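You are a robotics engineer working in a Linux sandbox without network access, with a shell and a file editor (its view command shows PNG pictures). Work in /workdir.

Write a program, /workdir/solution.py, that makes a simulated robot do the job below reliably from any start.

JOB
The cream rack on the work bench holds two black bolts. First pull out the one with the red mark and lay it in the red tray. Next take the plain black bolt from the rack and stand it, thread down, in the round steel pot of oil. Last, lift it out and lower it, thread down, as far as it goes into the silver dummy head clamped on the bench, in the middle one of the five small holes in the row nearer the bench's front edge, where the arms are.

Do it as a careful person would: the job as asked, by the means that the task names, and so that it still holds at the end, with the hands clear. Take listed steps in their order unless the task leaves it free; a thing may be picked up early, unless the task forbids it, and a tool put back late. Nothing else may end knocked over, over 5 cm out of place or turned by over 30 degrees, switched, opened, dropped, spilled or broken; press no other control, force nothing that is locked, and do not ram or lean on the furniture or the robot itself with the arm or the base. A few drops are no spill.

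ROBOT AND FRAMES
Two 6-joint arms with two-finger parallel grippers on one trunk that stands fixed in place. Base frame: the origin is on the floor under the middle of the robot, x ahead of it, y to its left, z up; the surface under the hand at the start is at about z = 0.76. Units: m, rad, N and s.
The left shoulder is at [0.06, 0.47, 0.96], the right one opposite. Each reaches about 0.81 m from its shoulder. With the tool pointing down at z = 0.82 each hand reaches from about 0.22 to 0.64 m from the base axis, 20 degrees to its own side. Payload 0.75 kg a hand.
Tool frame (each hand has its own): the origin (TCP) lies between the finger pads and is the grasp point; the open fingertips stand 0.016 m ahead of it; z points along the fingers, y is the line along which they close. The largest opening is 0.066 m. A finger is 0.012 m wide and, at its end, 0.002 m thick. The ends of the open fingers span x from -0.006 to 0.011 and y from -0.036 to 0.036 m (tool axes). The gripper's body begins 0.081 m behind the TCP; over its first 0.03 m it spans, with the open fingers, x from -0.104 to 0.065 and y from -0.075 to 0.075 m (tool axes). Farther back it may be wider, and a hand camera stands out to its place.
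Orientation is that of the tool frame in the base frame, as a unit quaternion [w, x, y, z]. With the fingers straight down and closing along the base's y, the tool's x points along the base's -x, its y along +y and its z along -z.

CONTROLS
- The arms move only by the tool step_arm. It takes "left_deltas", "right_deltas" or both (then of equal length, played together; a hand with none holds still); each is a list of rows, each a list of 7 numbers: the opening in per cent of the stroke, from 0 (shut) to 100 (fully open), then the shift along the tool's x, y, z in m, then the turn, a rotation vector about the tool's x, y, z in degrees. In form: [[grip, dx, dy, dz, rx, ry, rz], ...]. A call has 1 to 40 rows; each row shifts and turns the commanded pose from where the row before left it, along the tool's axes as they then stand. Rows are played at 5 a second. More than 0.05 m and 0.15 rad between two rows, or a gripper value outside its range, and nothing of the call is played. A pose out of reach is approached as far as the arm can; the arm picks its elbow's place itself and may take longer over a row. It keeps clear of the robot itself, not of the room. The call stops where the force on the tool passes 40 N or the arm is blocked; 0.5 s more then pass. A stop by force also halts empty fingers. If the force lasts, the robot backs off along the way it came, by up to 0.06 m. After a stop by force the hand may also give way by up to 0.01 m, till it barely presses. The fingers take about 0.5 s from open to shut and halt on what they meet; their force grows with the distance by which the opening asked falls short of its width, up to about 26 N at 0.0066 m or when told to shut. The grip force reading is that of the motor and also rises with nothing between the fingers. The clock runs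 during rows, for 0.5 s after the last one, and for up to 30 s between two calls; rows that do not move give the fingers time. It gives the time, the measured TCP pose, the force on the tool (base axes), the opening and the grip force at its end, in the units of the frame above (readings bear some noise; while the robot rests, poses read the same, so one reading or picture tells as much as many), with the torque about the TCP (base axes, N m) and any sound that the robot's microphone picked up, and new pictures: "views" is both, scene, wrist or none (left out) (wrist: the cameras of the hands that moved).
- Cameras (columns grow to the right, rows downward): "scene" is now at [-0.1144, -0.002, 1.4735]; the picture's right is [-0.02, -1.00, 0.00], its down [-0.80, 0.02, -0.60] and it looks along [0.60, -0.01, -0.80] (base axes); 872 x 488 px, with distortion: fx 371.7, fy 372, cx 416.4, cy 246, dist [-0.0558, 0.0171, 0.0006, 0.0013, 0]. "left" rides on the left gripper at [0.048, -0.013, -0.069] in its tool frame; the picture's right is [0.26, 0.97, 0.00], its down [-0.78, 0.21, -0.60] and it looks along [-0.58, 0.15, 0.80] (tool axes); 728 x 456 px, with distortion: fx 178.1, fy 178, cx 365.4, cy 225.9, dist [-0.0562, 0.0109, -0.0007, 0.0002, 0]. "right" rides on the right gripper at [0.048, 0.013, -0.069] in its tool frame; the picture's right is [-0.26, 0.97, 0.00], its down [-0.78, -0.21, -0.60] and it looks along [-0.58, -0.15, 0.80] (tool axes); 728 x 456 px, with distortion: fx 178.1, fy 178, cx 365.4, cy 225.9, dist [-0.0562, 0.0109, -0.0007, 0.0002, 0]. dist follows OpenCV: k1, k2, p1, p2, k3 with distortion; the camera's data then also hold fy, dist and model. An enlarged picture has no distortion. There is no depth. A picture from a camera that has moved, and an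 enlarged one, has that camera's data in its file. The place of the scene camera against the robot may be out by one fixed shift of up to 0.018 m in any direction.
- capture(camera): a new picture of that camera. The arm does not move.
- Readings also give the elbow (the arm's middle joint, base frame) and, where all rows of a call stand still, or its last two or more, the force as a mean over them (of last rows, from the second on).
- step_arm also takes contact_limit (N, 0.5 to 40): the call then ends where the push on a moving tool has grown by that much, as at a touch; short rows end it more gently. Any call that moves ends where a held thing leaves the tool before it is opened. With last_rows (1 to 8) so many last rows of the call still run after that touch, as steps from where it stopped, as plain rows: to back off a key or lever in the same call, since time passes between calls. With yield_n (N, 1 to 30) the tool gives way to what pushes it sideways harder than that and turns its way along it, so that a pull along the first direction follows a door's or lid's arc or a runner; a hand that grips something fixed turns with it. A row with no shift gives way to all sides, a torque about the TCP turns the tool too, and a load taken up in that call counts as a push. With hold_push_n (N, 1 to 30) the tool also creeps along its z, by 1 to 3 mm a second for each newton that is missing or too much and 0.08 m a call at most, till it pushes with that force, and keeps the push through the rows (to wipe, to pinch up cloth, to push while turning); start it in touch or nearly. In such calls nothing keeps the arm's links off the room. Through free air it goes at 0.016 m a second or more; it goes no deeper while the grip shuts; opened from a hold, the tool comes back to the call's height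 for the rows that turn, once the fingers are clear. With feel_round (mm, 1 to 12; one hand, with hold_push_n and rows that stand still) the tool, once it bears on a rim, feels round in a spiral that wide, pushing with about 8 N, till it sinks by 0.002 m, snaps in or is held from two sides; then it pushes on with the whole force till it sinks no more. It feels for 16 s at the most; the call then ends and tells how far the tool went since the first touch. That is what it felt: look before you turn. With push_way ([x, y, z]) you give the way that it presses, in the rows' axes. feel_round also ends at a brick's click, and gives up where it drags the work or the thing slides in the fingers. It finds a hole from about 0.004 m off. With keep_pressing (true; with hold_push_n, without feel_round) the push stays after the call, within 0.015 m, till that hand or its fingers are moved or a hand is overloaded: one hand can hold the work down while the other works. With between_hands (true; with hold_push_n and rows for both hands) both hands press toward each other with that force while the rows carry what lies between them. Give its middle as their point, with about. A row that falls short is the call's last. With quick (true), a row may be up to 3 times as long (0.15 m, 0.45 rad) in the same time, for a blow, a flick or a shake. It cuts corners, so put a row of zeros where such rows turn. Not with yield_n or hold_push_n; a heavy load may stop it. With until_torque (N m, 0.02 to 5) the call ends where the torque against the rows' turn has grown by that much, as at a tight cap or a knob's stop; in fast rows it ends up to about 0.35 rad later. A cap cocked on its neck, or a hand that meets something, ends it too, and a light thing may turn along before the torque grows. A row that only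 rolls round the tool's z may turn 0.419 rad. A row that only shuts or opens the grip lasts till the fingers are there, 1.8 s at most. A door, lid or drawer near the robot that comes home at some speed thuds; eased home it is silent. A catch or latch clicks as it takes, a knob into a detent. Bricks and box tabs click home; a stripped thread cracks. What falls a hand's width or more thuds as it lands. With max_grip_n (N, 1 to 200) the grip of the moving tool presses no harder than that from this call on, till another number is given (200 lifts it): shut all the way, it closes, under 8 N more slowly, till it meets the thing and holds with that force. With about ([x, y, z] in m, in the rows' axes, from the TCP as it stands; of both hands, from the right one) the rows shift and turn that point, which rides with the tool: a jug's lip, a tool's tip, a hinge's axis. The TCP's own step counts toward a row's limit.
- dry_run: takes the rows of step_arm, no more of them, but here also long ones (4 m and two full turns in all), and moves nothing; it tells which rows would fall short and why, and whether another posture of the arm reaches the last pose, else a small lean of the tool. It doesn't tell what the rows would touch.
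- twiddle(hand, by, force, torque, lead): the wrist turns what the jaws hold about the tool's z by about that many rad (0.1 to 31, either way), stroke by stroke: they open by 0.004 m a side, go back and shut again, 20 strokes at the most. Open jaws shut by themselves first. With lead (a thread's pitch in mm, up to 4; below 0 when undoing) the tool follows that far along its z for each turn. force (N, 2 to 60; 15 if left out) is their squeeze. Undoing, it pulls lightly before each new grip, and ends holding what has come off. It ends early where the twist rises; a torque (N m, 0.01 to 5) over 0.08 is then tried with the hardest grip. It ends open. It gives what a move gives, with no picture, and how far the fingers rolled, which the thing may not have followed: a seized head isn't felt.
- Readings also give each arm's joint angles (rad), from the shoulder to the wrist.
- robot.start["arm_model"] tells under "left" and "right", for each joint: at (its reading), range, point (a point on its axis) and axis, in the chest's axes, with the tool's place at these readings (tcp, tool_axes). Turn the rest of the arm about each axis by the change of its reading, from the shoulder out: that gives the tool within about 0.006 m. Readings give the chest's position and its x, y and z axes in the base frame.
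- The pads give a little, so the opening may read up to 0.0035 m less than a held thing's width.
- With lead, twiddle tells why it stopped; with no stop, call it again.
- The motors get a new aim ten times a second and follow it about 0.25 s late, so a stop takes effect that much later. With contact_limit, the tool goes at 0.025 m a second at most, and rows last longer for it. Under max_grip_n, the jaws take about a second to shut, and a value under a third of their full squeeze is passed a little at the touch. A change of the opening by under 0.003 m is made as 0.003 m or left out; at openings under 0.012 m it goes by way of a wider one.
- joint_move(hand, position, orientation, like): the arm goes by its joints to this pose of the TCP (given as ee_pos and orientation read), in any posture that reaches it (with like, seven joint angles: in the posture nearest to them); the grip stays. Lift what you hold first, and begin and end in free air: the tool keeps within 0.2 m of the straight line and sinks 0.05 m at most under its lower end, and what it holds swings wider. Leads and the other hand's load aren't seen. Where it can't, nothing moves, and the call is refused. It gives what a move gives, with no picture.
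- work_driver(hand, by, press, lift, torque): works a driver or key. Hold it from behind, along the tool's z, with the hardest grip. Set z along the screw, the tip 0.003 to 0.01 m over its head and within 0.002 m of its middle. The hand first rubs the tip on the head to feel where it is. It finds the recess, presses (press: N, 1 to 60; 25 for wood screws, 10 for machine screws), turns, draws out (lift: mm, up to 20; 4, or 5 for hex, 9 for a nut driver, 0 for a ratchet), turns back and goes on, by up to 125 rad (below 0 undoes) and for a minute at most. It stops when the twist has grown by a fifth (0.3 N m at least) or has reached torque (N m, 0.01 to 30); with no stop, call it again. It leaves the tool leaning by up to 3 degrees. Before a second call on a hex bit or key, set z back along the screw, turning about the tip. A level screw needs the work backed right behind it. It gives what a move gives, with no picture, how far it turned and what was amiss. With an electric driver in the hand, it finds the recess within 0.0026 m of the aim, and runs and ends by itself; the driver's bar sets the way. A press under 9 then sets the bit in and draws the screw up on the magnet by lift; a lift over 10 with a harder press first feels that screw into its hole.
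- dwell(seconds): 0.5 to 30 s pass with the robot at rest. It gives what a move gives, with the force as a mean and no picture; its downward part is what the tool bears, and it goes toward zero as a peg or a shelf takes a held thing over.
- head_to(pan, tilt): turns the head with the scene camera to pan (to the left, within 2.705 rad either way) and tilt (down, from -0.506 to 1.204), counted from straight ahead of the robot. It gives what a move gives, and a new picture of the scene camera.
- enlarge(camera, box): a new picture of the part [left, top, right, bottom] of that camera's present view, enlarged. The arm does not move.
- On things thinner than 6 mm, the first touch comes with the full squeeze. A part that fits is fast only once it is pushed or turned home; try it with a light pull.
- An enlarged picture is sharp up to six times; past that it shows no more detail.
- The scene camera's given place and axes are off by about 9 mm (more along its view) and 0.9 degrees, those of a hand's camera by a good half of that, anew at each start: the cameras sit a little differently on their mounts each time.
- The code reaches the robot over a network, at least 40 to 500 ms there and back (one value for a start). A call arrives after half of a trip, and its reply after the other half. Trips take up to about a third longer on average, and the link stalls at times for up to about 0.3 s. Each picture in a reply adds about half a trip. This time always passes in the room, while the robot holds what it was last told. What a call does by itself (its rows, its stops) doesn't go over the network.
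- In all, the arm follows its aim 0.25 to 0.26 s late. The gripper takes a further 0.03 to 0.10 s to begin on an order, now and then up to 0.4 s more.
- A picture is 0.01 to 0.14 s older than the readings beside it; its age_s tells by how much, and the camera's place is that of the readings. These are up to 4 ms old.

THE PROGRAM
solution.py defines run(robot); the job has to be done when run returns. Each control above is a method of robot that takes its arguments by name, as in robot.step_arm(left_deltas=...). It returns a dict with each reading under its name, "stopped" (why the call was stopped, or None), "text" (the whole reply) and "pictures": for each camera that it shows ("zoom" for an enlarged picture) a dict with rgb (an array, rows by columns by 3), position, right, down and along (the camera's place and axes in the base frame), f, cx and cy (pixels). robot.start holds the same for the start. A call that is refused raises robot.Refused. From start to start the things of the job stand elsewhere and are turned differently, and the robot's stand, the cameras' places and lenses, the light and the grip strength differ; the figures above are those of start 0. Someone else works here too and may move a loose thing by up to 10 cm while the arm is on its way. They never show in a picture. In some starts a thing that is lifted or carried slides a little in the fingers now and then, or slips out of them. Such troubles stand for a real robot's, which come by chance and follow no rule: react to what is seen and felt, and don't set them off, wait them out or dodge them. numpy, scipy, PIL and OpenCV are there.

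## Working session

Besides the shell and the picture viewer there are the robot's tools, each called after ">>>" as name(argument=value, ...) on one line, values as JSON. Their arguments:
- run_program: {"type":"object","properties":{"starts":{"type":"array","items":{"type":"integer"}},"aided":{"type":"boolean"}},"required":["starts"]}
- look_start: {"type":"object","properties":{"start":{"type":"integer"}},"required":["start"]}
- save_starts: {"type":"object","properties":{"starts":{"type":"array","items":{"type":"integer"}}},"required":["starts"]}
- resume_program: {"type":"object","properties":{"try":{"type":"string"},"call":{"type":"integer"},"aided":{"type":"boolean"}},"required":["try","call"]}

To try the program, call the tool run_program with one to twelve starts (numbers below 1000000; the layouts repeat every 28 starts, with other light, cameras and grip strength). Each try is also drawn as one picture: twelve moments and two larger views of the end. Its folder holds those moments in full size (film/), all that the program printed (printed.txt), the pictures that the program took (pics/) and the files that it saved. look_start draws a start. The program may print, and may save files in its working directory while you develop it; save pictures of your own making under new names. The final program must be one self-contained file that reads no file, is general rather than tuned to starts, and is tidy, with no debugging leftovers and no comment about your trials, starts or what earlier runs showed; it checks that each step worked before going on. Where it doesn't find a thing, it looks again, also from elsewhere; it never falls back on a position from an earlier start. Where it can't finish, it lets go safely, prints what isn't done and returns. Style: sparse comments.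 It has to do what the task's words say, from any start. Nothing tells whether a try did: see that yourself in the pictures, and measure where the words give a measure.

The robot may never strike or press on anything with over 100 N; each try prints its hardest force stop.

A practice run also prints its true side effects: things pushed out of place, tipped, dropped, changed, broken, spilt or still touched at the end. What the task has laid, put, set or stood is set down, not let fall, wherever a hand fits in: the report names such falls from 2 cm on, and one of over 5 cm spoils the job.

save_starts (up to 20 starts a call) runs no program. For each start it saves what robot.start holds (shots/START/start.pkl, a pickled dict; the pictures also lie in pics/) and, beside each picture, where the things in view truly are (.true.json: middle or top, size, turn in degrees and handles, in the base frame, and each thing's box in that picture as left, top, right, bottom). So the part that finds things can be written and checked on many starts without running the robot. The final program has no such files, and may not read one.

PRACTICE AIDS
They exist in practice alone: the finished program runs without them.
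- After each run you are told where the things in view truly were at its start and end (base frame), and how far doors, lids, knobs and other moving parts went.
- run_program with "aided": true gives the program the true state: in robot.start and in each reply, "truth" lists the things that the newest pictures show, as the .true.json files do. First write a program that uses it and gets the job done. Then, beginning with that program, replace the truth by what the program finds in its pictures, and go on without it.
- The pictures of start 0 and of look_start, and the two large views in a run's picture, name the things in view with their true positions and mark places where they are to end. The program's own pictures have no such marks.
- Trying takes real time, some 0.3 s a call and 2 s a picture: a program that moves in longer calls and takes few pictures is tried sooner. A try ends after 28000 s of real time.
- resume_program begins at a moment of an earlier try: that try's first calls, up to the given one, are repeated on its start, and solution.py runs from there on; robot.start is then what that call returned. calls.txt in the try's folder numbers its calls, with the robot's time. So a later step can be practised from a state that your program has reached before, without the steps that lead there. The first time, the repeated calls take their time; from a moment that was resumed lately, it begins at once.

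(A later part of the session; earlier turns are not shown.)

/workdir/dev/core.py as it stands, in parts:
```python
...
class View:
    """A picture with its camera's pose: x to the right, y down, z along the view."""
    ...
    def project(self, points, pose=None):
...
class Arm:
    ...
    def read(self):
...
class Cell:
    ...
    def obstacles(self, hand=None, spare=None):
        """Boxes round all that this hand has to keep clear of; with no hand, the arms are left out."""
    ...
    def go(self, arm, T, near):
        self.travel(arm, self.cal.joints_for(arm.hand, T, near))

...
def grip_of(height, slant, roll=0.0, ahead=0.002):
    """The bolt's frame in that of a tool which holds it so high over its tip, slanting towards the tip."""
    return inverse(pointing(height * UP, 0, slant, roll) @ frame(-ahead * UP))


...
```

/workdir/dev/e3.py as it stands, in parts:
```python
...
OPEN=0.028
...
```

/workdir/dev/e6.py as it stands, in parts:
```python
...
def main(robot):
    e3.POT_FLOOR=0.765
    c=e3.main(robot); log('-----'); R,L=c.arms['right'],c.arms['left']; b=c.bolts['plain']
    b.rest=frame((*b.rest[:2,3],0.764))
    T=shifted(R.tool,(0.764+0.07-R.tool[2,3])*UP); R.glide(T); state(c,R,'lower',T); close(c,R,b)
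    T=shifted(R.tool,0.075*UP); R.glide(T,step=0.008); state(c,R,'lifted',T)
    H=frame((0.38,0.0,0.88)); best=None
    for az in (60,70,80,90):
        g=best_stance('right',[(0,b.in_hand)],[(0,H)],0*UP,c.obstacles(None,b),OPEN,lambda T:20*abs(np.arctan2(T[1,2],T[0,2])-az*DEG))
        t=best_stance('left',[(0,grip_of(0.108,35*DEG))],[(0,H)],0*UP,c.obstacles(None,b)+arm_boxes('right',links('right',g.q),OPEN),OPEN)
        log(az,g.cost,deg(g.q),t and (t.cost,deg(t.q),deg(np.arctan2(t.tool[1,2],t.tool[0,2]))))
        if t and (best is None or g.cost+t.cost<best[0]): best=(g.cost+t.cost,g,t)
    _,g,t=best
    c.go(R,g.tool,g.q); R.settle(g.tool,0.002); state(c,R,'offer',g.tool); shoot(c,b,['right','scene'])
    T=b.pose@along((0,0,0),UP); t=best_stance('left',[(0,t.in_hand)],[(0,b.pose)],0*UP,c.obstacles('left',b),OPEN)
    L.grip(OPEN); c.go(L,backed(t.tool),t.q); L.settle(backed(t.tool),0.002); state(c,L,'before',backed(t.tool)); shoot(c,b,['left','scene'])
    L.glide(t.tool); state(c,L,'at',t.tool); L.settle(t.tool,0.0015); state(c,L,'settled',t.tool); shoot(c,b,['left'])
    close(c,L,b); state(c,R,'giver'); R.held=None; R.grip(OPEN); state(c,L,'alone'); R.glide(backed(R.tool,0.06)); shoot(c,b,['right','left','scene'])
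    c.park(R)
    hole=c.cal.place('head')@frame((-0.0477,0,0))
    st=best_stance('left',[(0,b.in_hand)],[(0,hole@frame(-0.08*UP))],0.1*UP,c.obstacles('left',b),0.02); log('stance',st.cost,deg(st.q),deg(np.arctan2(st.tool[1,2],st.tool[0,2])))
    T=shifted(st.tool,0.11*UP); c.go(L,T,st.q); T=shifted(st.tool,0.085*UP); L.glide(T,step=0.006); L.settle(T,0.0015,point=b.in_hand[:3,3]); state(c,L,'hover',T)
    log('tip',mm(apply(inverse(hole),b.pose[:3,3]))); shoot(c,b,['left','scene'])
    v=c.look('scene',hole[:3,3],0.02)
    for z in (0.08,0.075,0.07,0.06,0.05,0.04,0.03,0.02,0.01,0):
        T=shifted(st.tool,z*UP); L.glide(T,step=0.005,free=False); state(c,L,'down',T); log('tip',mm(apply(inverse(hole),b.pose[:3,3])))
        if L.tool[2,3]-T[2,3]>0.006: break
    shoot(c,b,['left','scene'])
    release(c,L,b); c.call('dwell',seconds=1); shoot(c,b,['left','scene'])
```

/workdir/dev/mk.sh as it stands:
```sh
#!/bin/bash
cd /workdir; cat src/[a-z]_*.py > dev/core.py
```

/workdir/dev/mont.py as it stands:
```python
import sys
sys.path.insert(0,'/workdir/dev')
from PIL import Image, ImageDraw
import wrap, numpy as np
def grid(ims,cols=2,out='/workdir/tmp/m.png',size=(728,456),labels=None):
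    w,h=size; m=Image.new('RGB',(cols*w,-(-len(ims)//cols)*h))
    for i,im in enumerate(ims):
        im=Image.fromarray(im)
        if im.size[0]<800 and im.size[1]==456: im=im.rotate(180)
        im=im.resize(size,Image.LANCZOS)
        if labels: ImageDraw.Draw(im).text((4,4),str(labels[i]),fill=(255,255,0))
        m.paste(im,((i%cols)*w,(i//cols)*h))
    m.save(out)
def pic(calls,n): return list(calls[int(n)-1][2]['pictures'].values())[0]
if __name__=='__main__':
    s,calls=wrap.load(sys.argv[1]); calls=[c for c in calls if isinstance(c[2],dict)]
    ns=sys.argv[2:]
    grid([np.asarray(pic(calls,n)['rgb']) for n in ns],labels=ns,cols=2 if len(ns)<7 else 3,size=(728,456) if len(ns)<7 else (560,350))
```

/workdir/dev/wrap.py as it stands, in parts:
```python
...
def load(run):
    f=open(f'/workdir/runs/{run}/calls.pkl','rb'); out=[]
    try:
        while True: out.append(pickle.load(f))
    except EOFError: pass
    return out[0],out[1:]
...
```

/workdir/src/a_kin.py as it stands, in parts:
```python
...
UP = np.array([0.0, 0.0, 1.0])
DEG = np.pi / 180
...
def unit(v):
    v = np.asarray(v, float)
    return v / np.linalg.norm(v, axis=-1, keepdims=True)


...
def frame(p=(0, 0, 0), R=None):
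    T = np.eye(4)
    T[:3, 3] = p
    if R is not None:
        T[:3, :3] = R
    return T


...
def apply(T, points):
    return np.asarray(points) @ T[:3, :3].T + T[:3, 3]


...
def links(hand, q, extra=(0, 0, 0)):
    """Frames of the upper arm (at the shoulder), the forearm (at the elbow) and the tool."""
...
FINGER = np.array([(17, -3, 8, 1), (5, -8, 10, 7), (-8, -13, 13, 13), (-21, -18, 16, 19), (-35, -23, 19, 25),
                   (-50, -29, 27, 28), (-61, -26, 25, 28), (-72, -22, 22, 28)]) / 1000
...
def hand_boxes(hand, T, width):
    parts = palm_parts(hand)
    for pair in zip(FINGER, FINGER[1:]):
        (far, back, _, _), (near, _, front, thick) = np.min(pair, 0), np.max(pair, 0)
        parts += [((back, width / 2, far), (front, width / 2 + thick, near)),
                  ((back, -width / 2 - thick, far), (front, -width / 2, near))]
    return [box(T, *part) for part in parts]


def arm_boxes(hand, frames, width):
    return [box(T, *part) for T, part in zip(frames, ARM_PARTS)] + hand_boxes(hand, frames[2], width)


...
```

>>> resume_program(try="015_start0", call=91, aided=true)

```text
start 0: the program crashed; ended at 179 s after 9 calls; force stops 0; side effects: bolt is still touched; picture: runs/016_start0/film.png
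truly, at the start (base frame, m): red-marked reject bolt middle [0.55, -0.312, 0.837], turned 48.0 degrees; reject tray top [0.302, 0.04, 0.764], turned -42.0 degrees; head bolt middle [0.5, -0.268, 0.837], turned -90.0 degrees; steel oil pot middle [0.335, -0.163, 0.79], turned -160.0 degrees; black run-in button middle [0.515, -0.402, 0.836], slid to -0.0 (shut 0.0, open 0.004); green run-out button middle [0.515, -0.462, 0.836], slid to -0.0 (shut 0.0, open 0.004); red parts tray middle [0.302, 0.04, 0.78], turned -42.0 degrees; bolt rack middle [0.6, -0.29, 0.79], turned -90.0 degrees; main switch middle [0.655, -0.432, 0.844], turned to 90.0 degrees (shut 0.0, open 90.0); dummy head on the bench middle [0.63, 0.033, 0.843], turned -90.0 degrees; probe tool zero button middle [0.518, 0.403, 1.016], slid to -0.0 (shut 0.0, open 0.004)
truly, at the end (base frame, m): red-marked reject bolt middle [0.3, 0.043, 0.771], turned 39.0 degrees; reject tray top [0.302, 0.04, 0.764], turned -42.0 degrees; head bolt middle [0.381, 0.001, 0.952], turned -50.0 degrees; steel oil pot middle [0.335, -0.163, 0.79], turned -160.0 degrees; dummy head on the bench front row third hole top [0.583, 0.045, 0.772], turned -90.0 degrees; red parts tray middle [0.302, 0.04, 0.78], turned -42.0 degrees; probe tool zero button middle [0.518, 0.403, 1.016], slid to -0.0 (shut 0.0, open 0.004); probe tool slide switch middle [0.518, 0.447, 1.016], slid to 0.0 (shut 0.0, open 0.012); dummy head on the bench middle [0.63, 0.033, 0.843], turned -90.0 degrees; multi-probe tool middle [0.531, 0.535, 0.973], turned -90.0 degrees; right seat foot middle [0.52, 0.391, 0.89], slid to -0.0 (shut 0.0, open 0.003); fourth probe middle [0.52, 0.439, 0.845], slid to -0.0 (shut 0.0, open 0.014); third probe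 middle [0.52, 0.535, 0.845], slid to -0.0 (shut 0.0, open 0.014); bolt rack middle [0.6, -0.29, 0.79], turned -90.0 degrees; second probe middle [0.52, 0.631, 0.845], slid to -0.0 (shut 0.0, open 0.014); left seat foot middle [0.52, 0.679, 0.89], slid to -0.0 (shut 0.0, open 0.003)
truly, parts that move: black run-in button slides from 0 (shut) to 4 (open) mm: -0 at the start, -0 to -0 on the way, -0 at the end; green run-out button slides from 0 (shut) to 4 (open) mm: -0 at the start, -0 to -0 on the way, -0 at the end; main switch turns from 0 (shut) to 90 (open) degrees: 90 at the start, 90 to 90 on the way, 90 at the end; probe tool zero button slides from 0 (shut) to 4 (open) mm: -0 at the start, -0 to -0 on the way, -0 at the end; probe tool slide switch slides from 0 (shut) to 12 (open) mm: 0 at the start, 0 to 0 on the way, 0 at the end; right seat foot slides from 0 (shut) to 3 (open) mm: -0 at the start, -0 to -0 on the way, -0 at the end; fourth probe slides from 0 (shut) to 14 (open) mm: -0 at the start, -0 to -0 on the way, -0 at the end; third probe slides from 0 (shut) to 14 (open) mm: -0 at the start, -0 to -0 on the way, -0 at the end
Traceback (most recent call last):
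  File "solution.py", line 3, in run
    def run(robot): e6.main(wrap.Proxy(wrap.Resume(robot,'015_start0',91)))
                    ~~~~~~~^^^^^^^^^^^^^^^^^^^^^^^^^^^^^^^^^^^^^^^^^^^^^^^^
  File "/workdir/dev/e6.py", line 18, in main
    L.grip(OPEN); c.go(L,backed(t.tool),t.q); L.settle(backed(t.tool),0.002); state(c,L,'before',backed(t.tool)); shoot(c,b,['left','scene'])
                                ^^^^^^
AttributeError: 'NoneType' object has no attribute 'tool'
```

```bash
cd /workdir; sed -n '/-----/,$p' runs/016_start0/log.txt | cut -c1-230 | sed "s/array//g; s/('red-', [^)]*), //"
```

```text
-----
#92 lower right tcp [ 334.4 -161.2  835.3] q [ 41.  20. 144. -26. -47.   9.] F [-7.1 -5.9  8. ] w 0.0279 0.1 ('miss', ([-0.2,  0.3,  1.3]), ([ 0.2, -0.3,  0.1]))
#93 shut right tcp [ 334.7 -160.7  835.2] q [ 41.  20. 144. -26. -47.   9.] F [-8.  -4.9  9.1] w 0.0088 25.8 
#94 lifted right tcp [ 334.2 -160.4  911.5] q [ 41.   3. 143. -38. -32.  23.] F [ -1.   -0.4 -13.5] w 0.0088 26.1 ('miss', ([-0.5,  0.3,  1.3]), ([ 0.4, -0.1, -0. ]))
60 4.784151387051066 [ 49.6  19.6 106.1 -74.5 -18.6  62.8] (np.float64(3.1837010869096503), ([-46.5,  18.1,  96.1, -61.7,  30.9,  78.7]), np.float64(-80.0))
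70 1.293492883062407 [ 49.6  19.6 106.1 -74.5 -18.6  62.8] (np.float64(3.1837010869096503), ([-46.5,  18.1,  96.1, -61.7,  30.9,  78.7]), np.float64(-80.0))
80 0.9238758475147578 [ 45.8  21.7 102.5 -89.2 -29.6  70.1] (np.float64(3.5414273289302747), ([-46.5,  18.1,  96.1, -61.7,  30.9,  78.7]), np.float64(-80.0))
90 1.025289388333002 [  42.6   24.9   97.2   81.6   40.7 -107.4] (np.float64(3.5443463403162747), ([-39.1,  36.2,  65.9, -56.6,  75.7,  95. ]), np.float64(-120.0))
#97 offer right tcp [379.1  -0.4 952.2] q [ 47.  22. 102. -92. -31.  73.] F [-11.2 -10.5   0.7] w 0.0088 26.4 ('miss', ([0.1, 0.3, 1. ]), ([-0., -0.,  0.]))
   #98 pic right model centre [380.1   0.3 952. ] tilt 0.0 [('head', [0.381, 0.001, 0.952], 0)]
   #99 pic scene model centre [380.1   0.3 952. ] tilt 0.0 [('head', [0.381, 0.001, 0.952], 0)]
```

```bash
cd /workdir; python3 - <<'E'
s=open('/workdir/src/a_kin.py').read()
s=s.replace('''    for pair in zip(FINGER, FINGER[1:]):
''','''    sections = np.vstack([np.linspace(FINGER[0], FINGER[3], 8), FINGER[4:]])
    for pair in zip(sections, sections[1:]):
''')
open('/workdir/src/a_kin.py','w').write(s)
s=open('/workdir/dev/e6.py').read()
s=s.replace("0.764+0.07-","0.764+0.064-").replace("grip_of(0.108,35*DEG)","grip_of(0.112,30*DEG,0,0.004)").replace("c.obstacles(None,b)+arm_boxes('right',links('right',g.q),OPEN)","c.obstacles(None,b)+arm_boxes('right',links('right',g.q),0.009)").replace("hole@frame(-0.08*UP))],0.1*UP","hole@frame(-0.09*UP))],0.1*UP")
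s=s.replace("0.11*UP); c.go(L","0.12*UP); c.go(L").replace("0.085*UP","0.095*UP").replace("(0.08,0.075,0.07,0.06,0.05,0.04,0.03,0.02,0.01,0)","(0.09,0.085,0.08,0.07,0.06,0.04,0.02,0.01,0,-0.004)")
open('/workdir/dev/e6.py','w').write(s)
E
dev/mk.sh
```

```text
(no output)
```

>>> resume_program(try="015_start0", call=91, aided=true)

```text
start 0: the program ran to its end; ended at 228 s after 39 calls; force stops 0; side effects: bolt is still touched; picture: runs/017_start0/film.png
truly, at the start (base frame, m): red-marked reject bolt middle [0.55, -0.312, 0.837], turned 48.0 degrees; reject tray top [0.302, 0.04, 0.764], turned -42.0 degrees; head bolt middle [0.5, -0.268, 0.837], turned -90.0 degrees; steel oil pot middle [0.335, -0.163, 0.79], turned -160.0 degrees; black run-in button middle [0.515, -0.402, 0.836], slid to -0.0 (shut 0.0, open 0.004); green run-out button middle [0.515, -0.462, 0.836], slid to -0.0 (shut 0.0, open 0.004); red parts tray middle [0.302, 0.04, 0.78], turned -42.0 degrees; bolt rack middle [0.6, -0.29, 0.79], turned -90.0 degrees; main switch middle [0.655, -0.432, 0.844], turned to 90.0 degrees (shut 0.0, open 90.0); dummy head on the bench middle [0.63, 0.033, 0.843], turned -90.0 degrees; probe tool zero button middle [0.518, 0.403, 1.016], slid to -0.0 (shut 0.0, open 0.004)
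truly, at the end (base frame, m): red-marked reject bolt middle [0.3, 0.043, 0.771], turned 39.0 degrees; reject tray top [0.302, 0.04, 0.764], turned -42.0 degrees; head bolt middle [0.588, 0.049, 0.944], turned 56.0 degrees; steel oil pot middle [0.335, -0.163, 0.79], turned -160.0 degrees; dummy head on the bench middle [0.63, 0.033, 0.843], turned -90.0 degrees; fifth probe middle [0.52, 0.343, 0.845], slid to -0.0 (shut 0.0, open 0.014); black run-in button middle [0.515, -0.402, 0.836], slid to -0.0 (shut 0.0, open 0.004); green run-out button middle [0.515, -0.462, 0.836], slid to -0.0 (shut 0.0, open 0.004); red parts tray middle [0.302, 0.04, 0.78], turned -42.0 degrees; probe tool zero button middle [0.518, 0.403, 1.016], slid to -0.0 (shut 0.0, open 0.004); paint brush middle [0.885, 0.16, 0.768], turned -86.0 degrees; bolt rack middle [0.6, -0.29, 0.79], turned -90.0 degrees; probe tool slide switch middle [0.518, 0.447, 1.016], slid to 0.0 (shut 0.0, open 0.012); fourth probe middle [0.52, 0.439, 0.845], slid to -0.0 (shut 0.0, open 0.014); steel dowel middle [0.95, -0.04, 0.766], turned -90.0 degrees; silver nut middle [0.906, -0.163, 0.768], turned -33.0 degrees
truly, parts that move: black run-in button slides from 0 (shut) to 4 (open) mm: -0 at the start, -0 to -0 on the way, -0 at the end; green run-out button slides from 0 (shut) to 4 (open) mm: -0 at the start, -0 to -0 on the way, -0 at the end; main switch turns from 0 (shut) to 90 (open) degrees: 90 at the start, 90 to 90 on the way, 90 at the end; probe tool zero button slides from 0 (shut) to 4 (open) mm: -0 at the start, -0 to -0 on the way, -0 at the end; probe tool slide switch slides from 0 (shut) to 12 (open) mm: 0 at the start, 0 to 0 on the way, 0 at the end; right seat foot slides from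 0 (shut) to 3 (open) mm: -0 at the start, -0 to -0 on the way, -0 at the end; fourth probe slides from 0 (shut) to 14 (open) mm: -0 at the start, -0 to -0 on the way, -0 at the end; fifth probe slides from 0 (shut) to 14 (open) mm: -0 at the start, -0 to -0 on the way, -0 at the end
```

```bash
cd /workdir; sed -n '/-----/,$p' runs/017_start0/log.txt | cut -c1-230 | sed "s/array//g; s/('red-', [^)]*), //; s/np.float64//g"
```

```text
-----
#92 lower right tcp [ 334.5 -161.2  829.6] q [ 41.  21. 144. -26. -48.   8.] F [-7.7 -6.2  8.3] w 0.0279 0.1 ('miss', ([-0.1,  0.3,  1.6]), ([ 0.1, -0.3,  0.1]))
#93 shut right tcp [ 334.7 -160.9  829.9] q [ 41.  21. 143. -26. -48.   8.] F [-7.4 -4.5  8.5] w 0.0088 25.8 
#94 lifted right tcp [ 334.6 -160.2  906. ] q [ 41.   4. 143. -38. -33.  23.] F [ -0.5   0.1 -13.2] w 0.0088 26.2 ('miss', ([-0.1,  0.7,  1.1]), ([0.3, 0.3, 0. ]))
60 4.761131279470181 [ 49.6  20.1 106.3 -73.1 -18.7  61.2] ((3.202711707511848), ([-38.6,  30.2,  78.3, -64.8,  65.1,  97.8]), (-110.0))
70 1.270472775481521 [ 49.6  20.1 106.3 -73.1 -18.7  61.2] ((3.202711707511848), ([-38.6,  30.2,  78.3, -64.8,  65.1,  97.8]), (-110.0))
80 0.916472681880639 [ 45.8  22.3 102.7 -88.4 -29.6  69.1] ((3.1525533468334754), ([-40.2,  25. ,  87. , -68.2,  53.7,  96.6]), (-100.0))
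90 1.044745509990309 [  42.6   25.4   97.4   82.    40.6 -108.2] ((3.1171118372058273), ([-42.5,  20.7,  94.1, -71.9,  42.2,  94.8]), (-90.0))
#95 offer right tcp [379.5  -1.  944.8] q [ 47.  22. 103. -90. -31.  72.] F [-10.  -12.7   0.6] w 0.0088 26.6 ('miss', ([ 0.5, -0.1, -1.1]), ([-0. ,  0.2, -0.1]))
   #96 pic right model centre [380.5  -0.1 949.9] tilt 0.2 [('head', [0.381, 0.001, 0.95], 0)]
   #97 pic scene model centre [380.5  -0.1 949.9] tilt 0.2 [('head', [0.381, 0.001, 0.95], 0)]
#100 before left tcp [ 387.8   46.9 1017.3] q [-34.  20.  90. -68.  60.  96.] F [ 2.7 -1.   5. ] w 0.0281 0.0 ('miss', ([-1.1,  0.9, -0.6]), ([0.1, 0.2, 0. ]))
   #101 pic left model centre [381.2   1.6 950.6] tilt 0.1 [('head', [0.382, 0.002, 0.951], 0)]
   #102 pic scene model centre [381.2   1.6 950.6] tilt 0.1 [('head', [0.382, 0.002, 0.951], 0)]
#103 at left tcp [380.2   2.8 993.2] q [-39.  25.  87. -70.  54.  96.] F [-11.3  11.5   0.1] w 0.0281 0.0 ('miss', ([-1. , -0.6,  0.3]), ([ 0. , -0.2,  0. ]))
#103 settled left tcp [380.2   2.8 993.2] q [-39.  25.  87. -70.  54.  96.] F [-11.3  11.5   0.1] w 0.0281 0.0 ('miss', ([-1. , -0.6,  0.3]), ([ 0. , -0.2,  0. ]))
   #104 pic left model centre [381.3   1.6 950.5] tilt 0.1 [('head', [0.382, 0.002, 0.951], 0)]
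#105 shut left tcp [380.6   2.3 993.4] q [-39.  25.  86. -70.  54.  96.] F [-7.   8.2  0.9] w 0.0088 26.1 
#105 giver right tcp [380.4   0.6 945.4] q [ 47.  22. 102. -91. -31.  72.] F [-3.4 -4.6  2.7] w 0.0088 26.2 
#106 alone left tcp [380.2   1.7 992.4] q [-39.  26.  86. -70.  54.  96.] F [-6.7  6.   0.2] w 0.0088 25.8 
   #108 pic right model centre [381.2   0.8 949.3] tilt 0.1 [('head', [0.382, 0.002, 0.95], 1)]
   #109 pic left model centre [381.2   0.8 949.3] tilt 0.1 [('head', [0.382, 0.001, 0.95], 1)]
   #110 pic scene model centre [381.2   0.8 949.3] tilt 0.1 [('head', [0.382, 0.001, 0.95], 1)]
stance 1.7899600513200276 [-50.8  50.9  59.8  67.9  46.6 -90.9] 0.0
#119 hover left tcp [582.3  42.9 992.7] q [-50.  45.  52.  56.  53. -76.] F [-7.   8.8  0.4] w 0.0088 26.1 ('miss', ([ 1.2,  0.1, -0.2]), ([-0.2, -0.1,  0.3]))
tip [ 1.4 -0.2  4.8]
   #120 pic left model centre [583.1  43.8 949.8] tilt 0.2 [('head', [0.585, 0.044, 0.95], 2)]
   #121 pic scene model centre [583.1  43.8 949.8] tilt 0.2 [('head', [0.585, 0.044, 0.949], 2)]
#123 down left tcp [582.6  43.2 992.7] q [-50.  45.  52.  56.  53. -76.] F [ 16.6 -20.2  -0.4] w 0.0088 26.0 ('miss', ([1.5, 0.4, 4.8]), ([-0.4, -0.3,  0.6]))
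tip [ 2.1 -0.5  4.8]
#124 down left tcp [583.   42.  990.1] q [-50.  45.  52.  57.  52. -77.] F [-1.5  4.4  0.2] w 0.0088 26.0 ('miss', ([ 1.9, -0.8,  7.1]), ([-0.8, -0.6,  0.2]))
tip [ 3.1 -2.3  2.1]
   #125 pic left model centre [584.1  42.4 947.2] tilt 1.0 [('head', [0.586, 0.043, 0.947], 2)]
   #126 pic scene model centre [584.1  42.4 947.2] tilt 1.0 [('head', [0.586, 0.043, 0.947], 2)]
#127 open left tcp [583.1  42.  990.2] q [-50.  45.  52.  57.  52. -77.] F [-2.4  3.6  0.1] w 0.0279 0.1 
   #129 pic left model centre [584.1  42.4 947.2] tilt 1.0 [('head', [0.588, 0.049, 0.944], 6)]
   #130 pic scene model centre [584.1  42.4 947.2] tilt 1.0 [('head', [0.588, 0.049, 0.944], 6)]
```

```bash
cd /workdir; python3 dev/mont.py 017_start0 96 97 101 102 104 108 109 110 120 121 122 126
```

```text
(no output)
```

View /workdir/tmp/m.png

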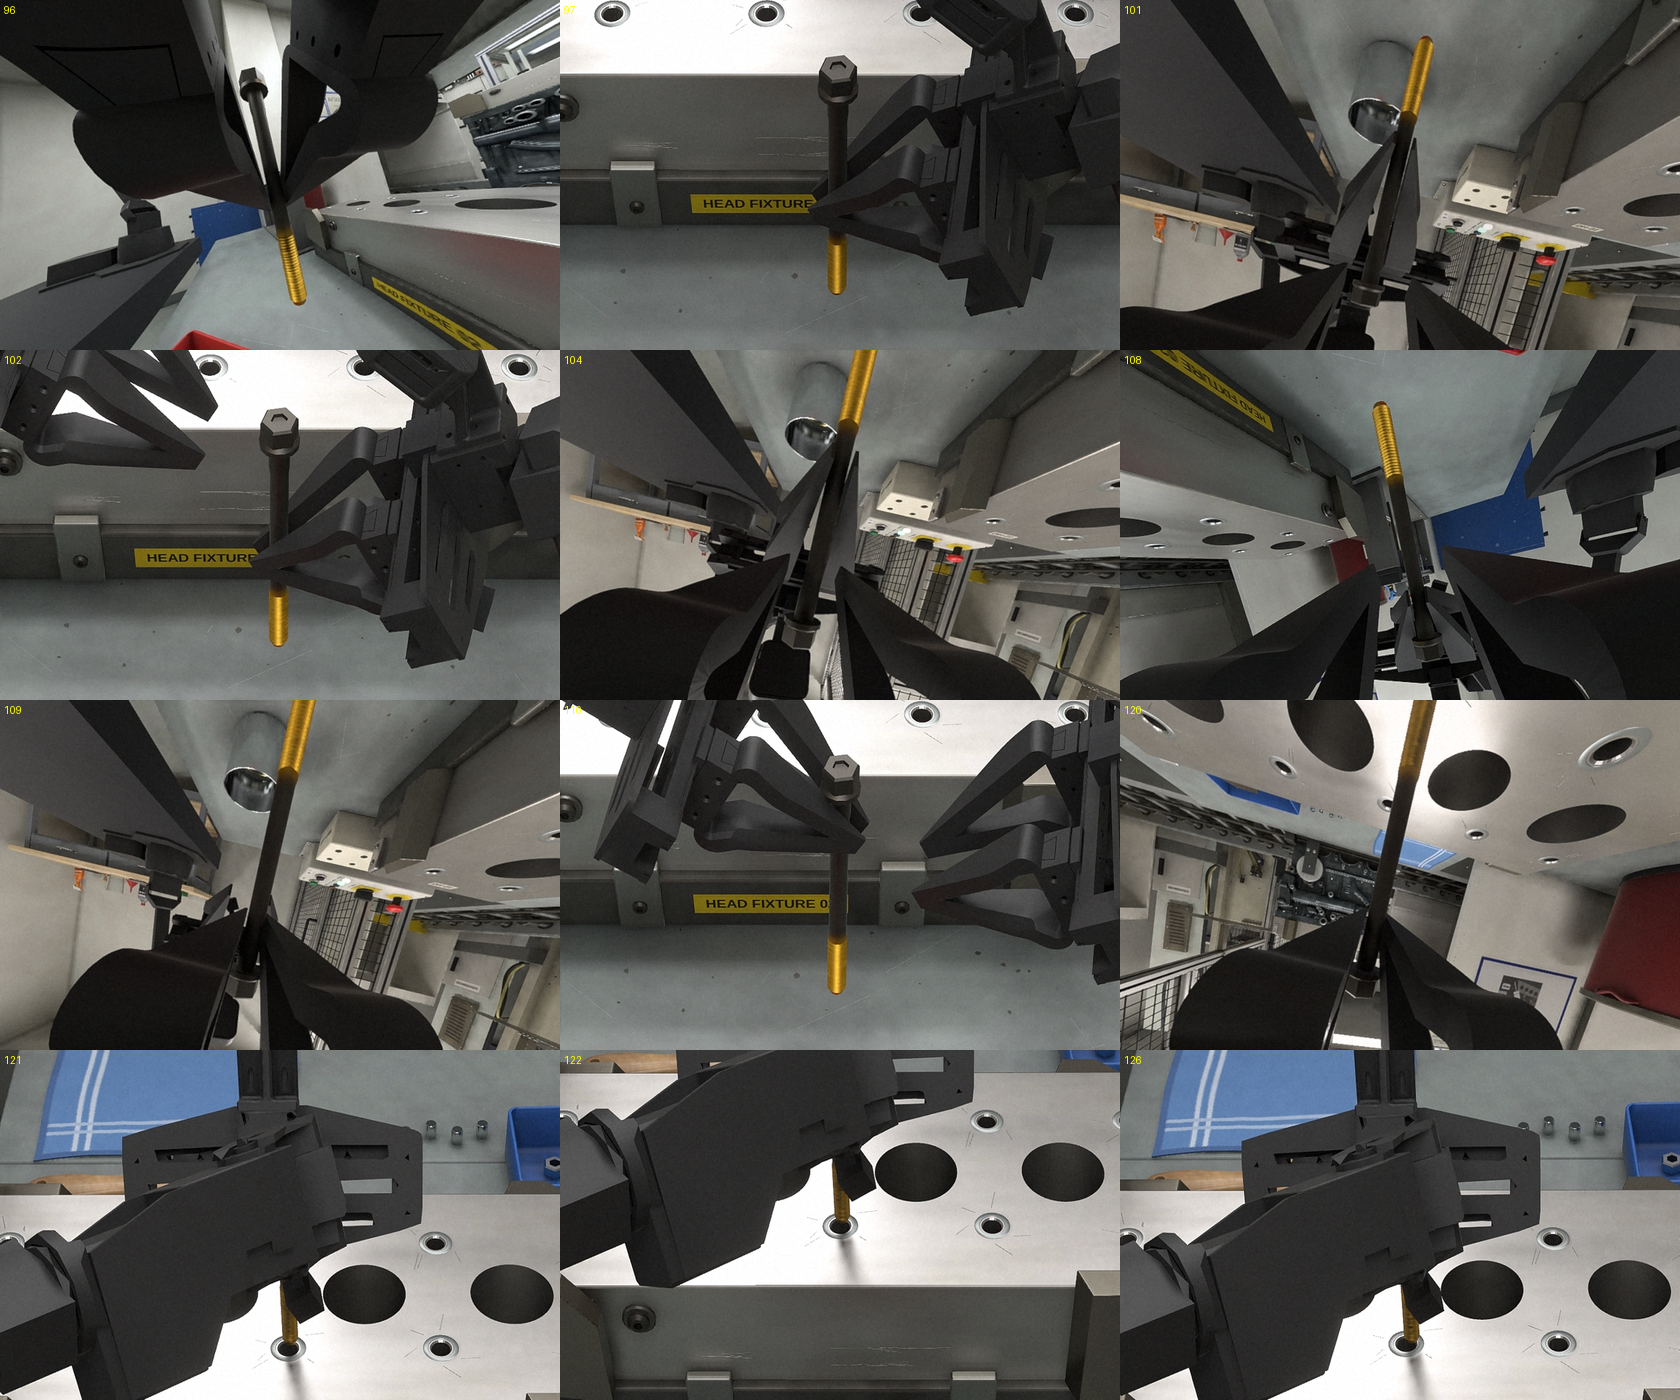

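```bash
cd /workdir; cat > tmp/t8.py <<'E'
import sys; sys.path.insert(0,'/workdir/dev')
from e3 import *
from mont import pic
run='017_start0'
s,calls=load(run); shots={x[0]:x for x in pickle.load(open(f'runs/{run}/shots.pkl','rb'))}
ims=[]
for n in (44,50,54,69,96,108,110):
    _,cam,name,B,holder,pose,x,qs,ws=shots[n]
    v=View(cam,pic(calls,n)); v.pose=pose
    k=11000; ss=np.arange(1750)/k-0.008; aa=(np.arange(260)-130)/k
    c=apply(B,np.outer(ss,UP)); nn=unit(np.cross(B[:3,2],c-v.eye))
    P=c[None]+aa[:,None,None]*nn[None]
    uv=v.project(P).astype(np.float32)
    im=cv2.remap(v.rgb,uv[...,0],uv[...,1],cv2.INTER_CUBIC); im=(255*(im/255.)**0.6).astype(np.uint8)
    for z in np.arange(0,0.151,0.01):
        u=int(round((z+0.008)*k)); cv2.putText(im,'%d'%round(z*1000),(u-10,12),0,0.4,(255,255,0))
        for a in (-0.01,-0.005,0,0.005,0.01): cv2.circle(im,(u,int(round(130+a*k))),1,(0,255,255),-1)
    cv2.putText(im,'%d %s view %.0f'%(n,cam,np.arccos(unit(c[800]-v.eye)@B[:3,2])/DEG),(5,250),0,0.5,(255,255,0))
    ims.append(im)
cv2.imwrite('tmp/m.png',np.vstack(ims)[...,::-1])
E
python3 tmp/t8.py
```

```text
(no output)
```

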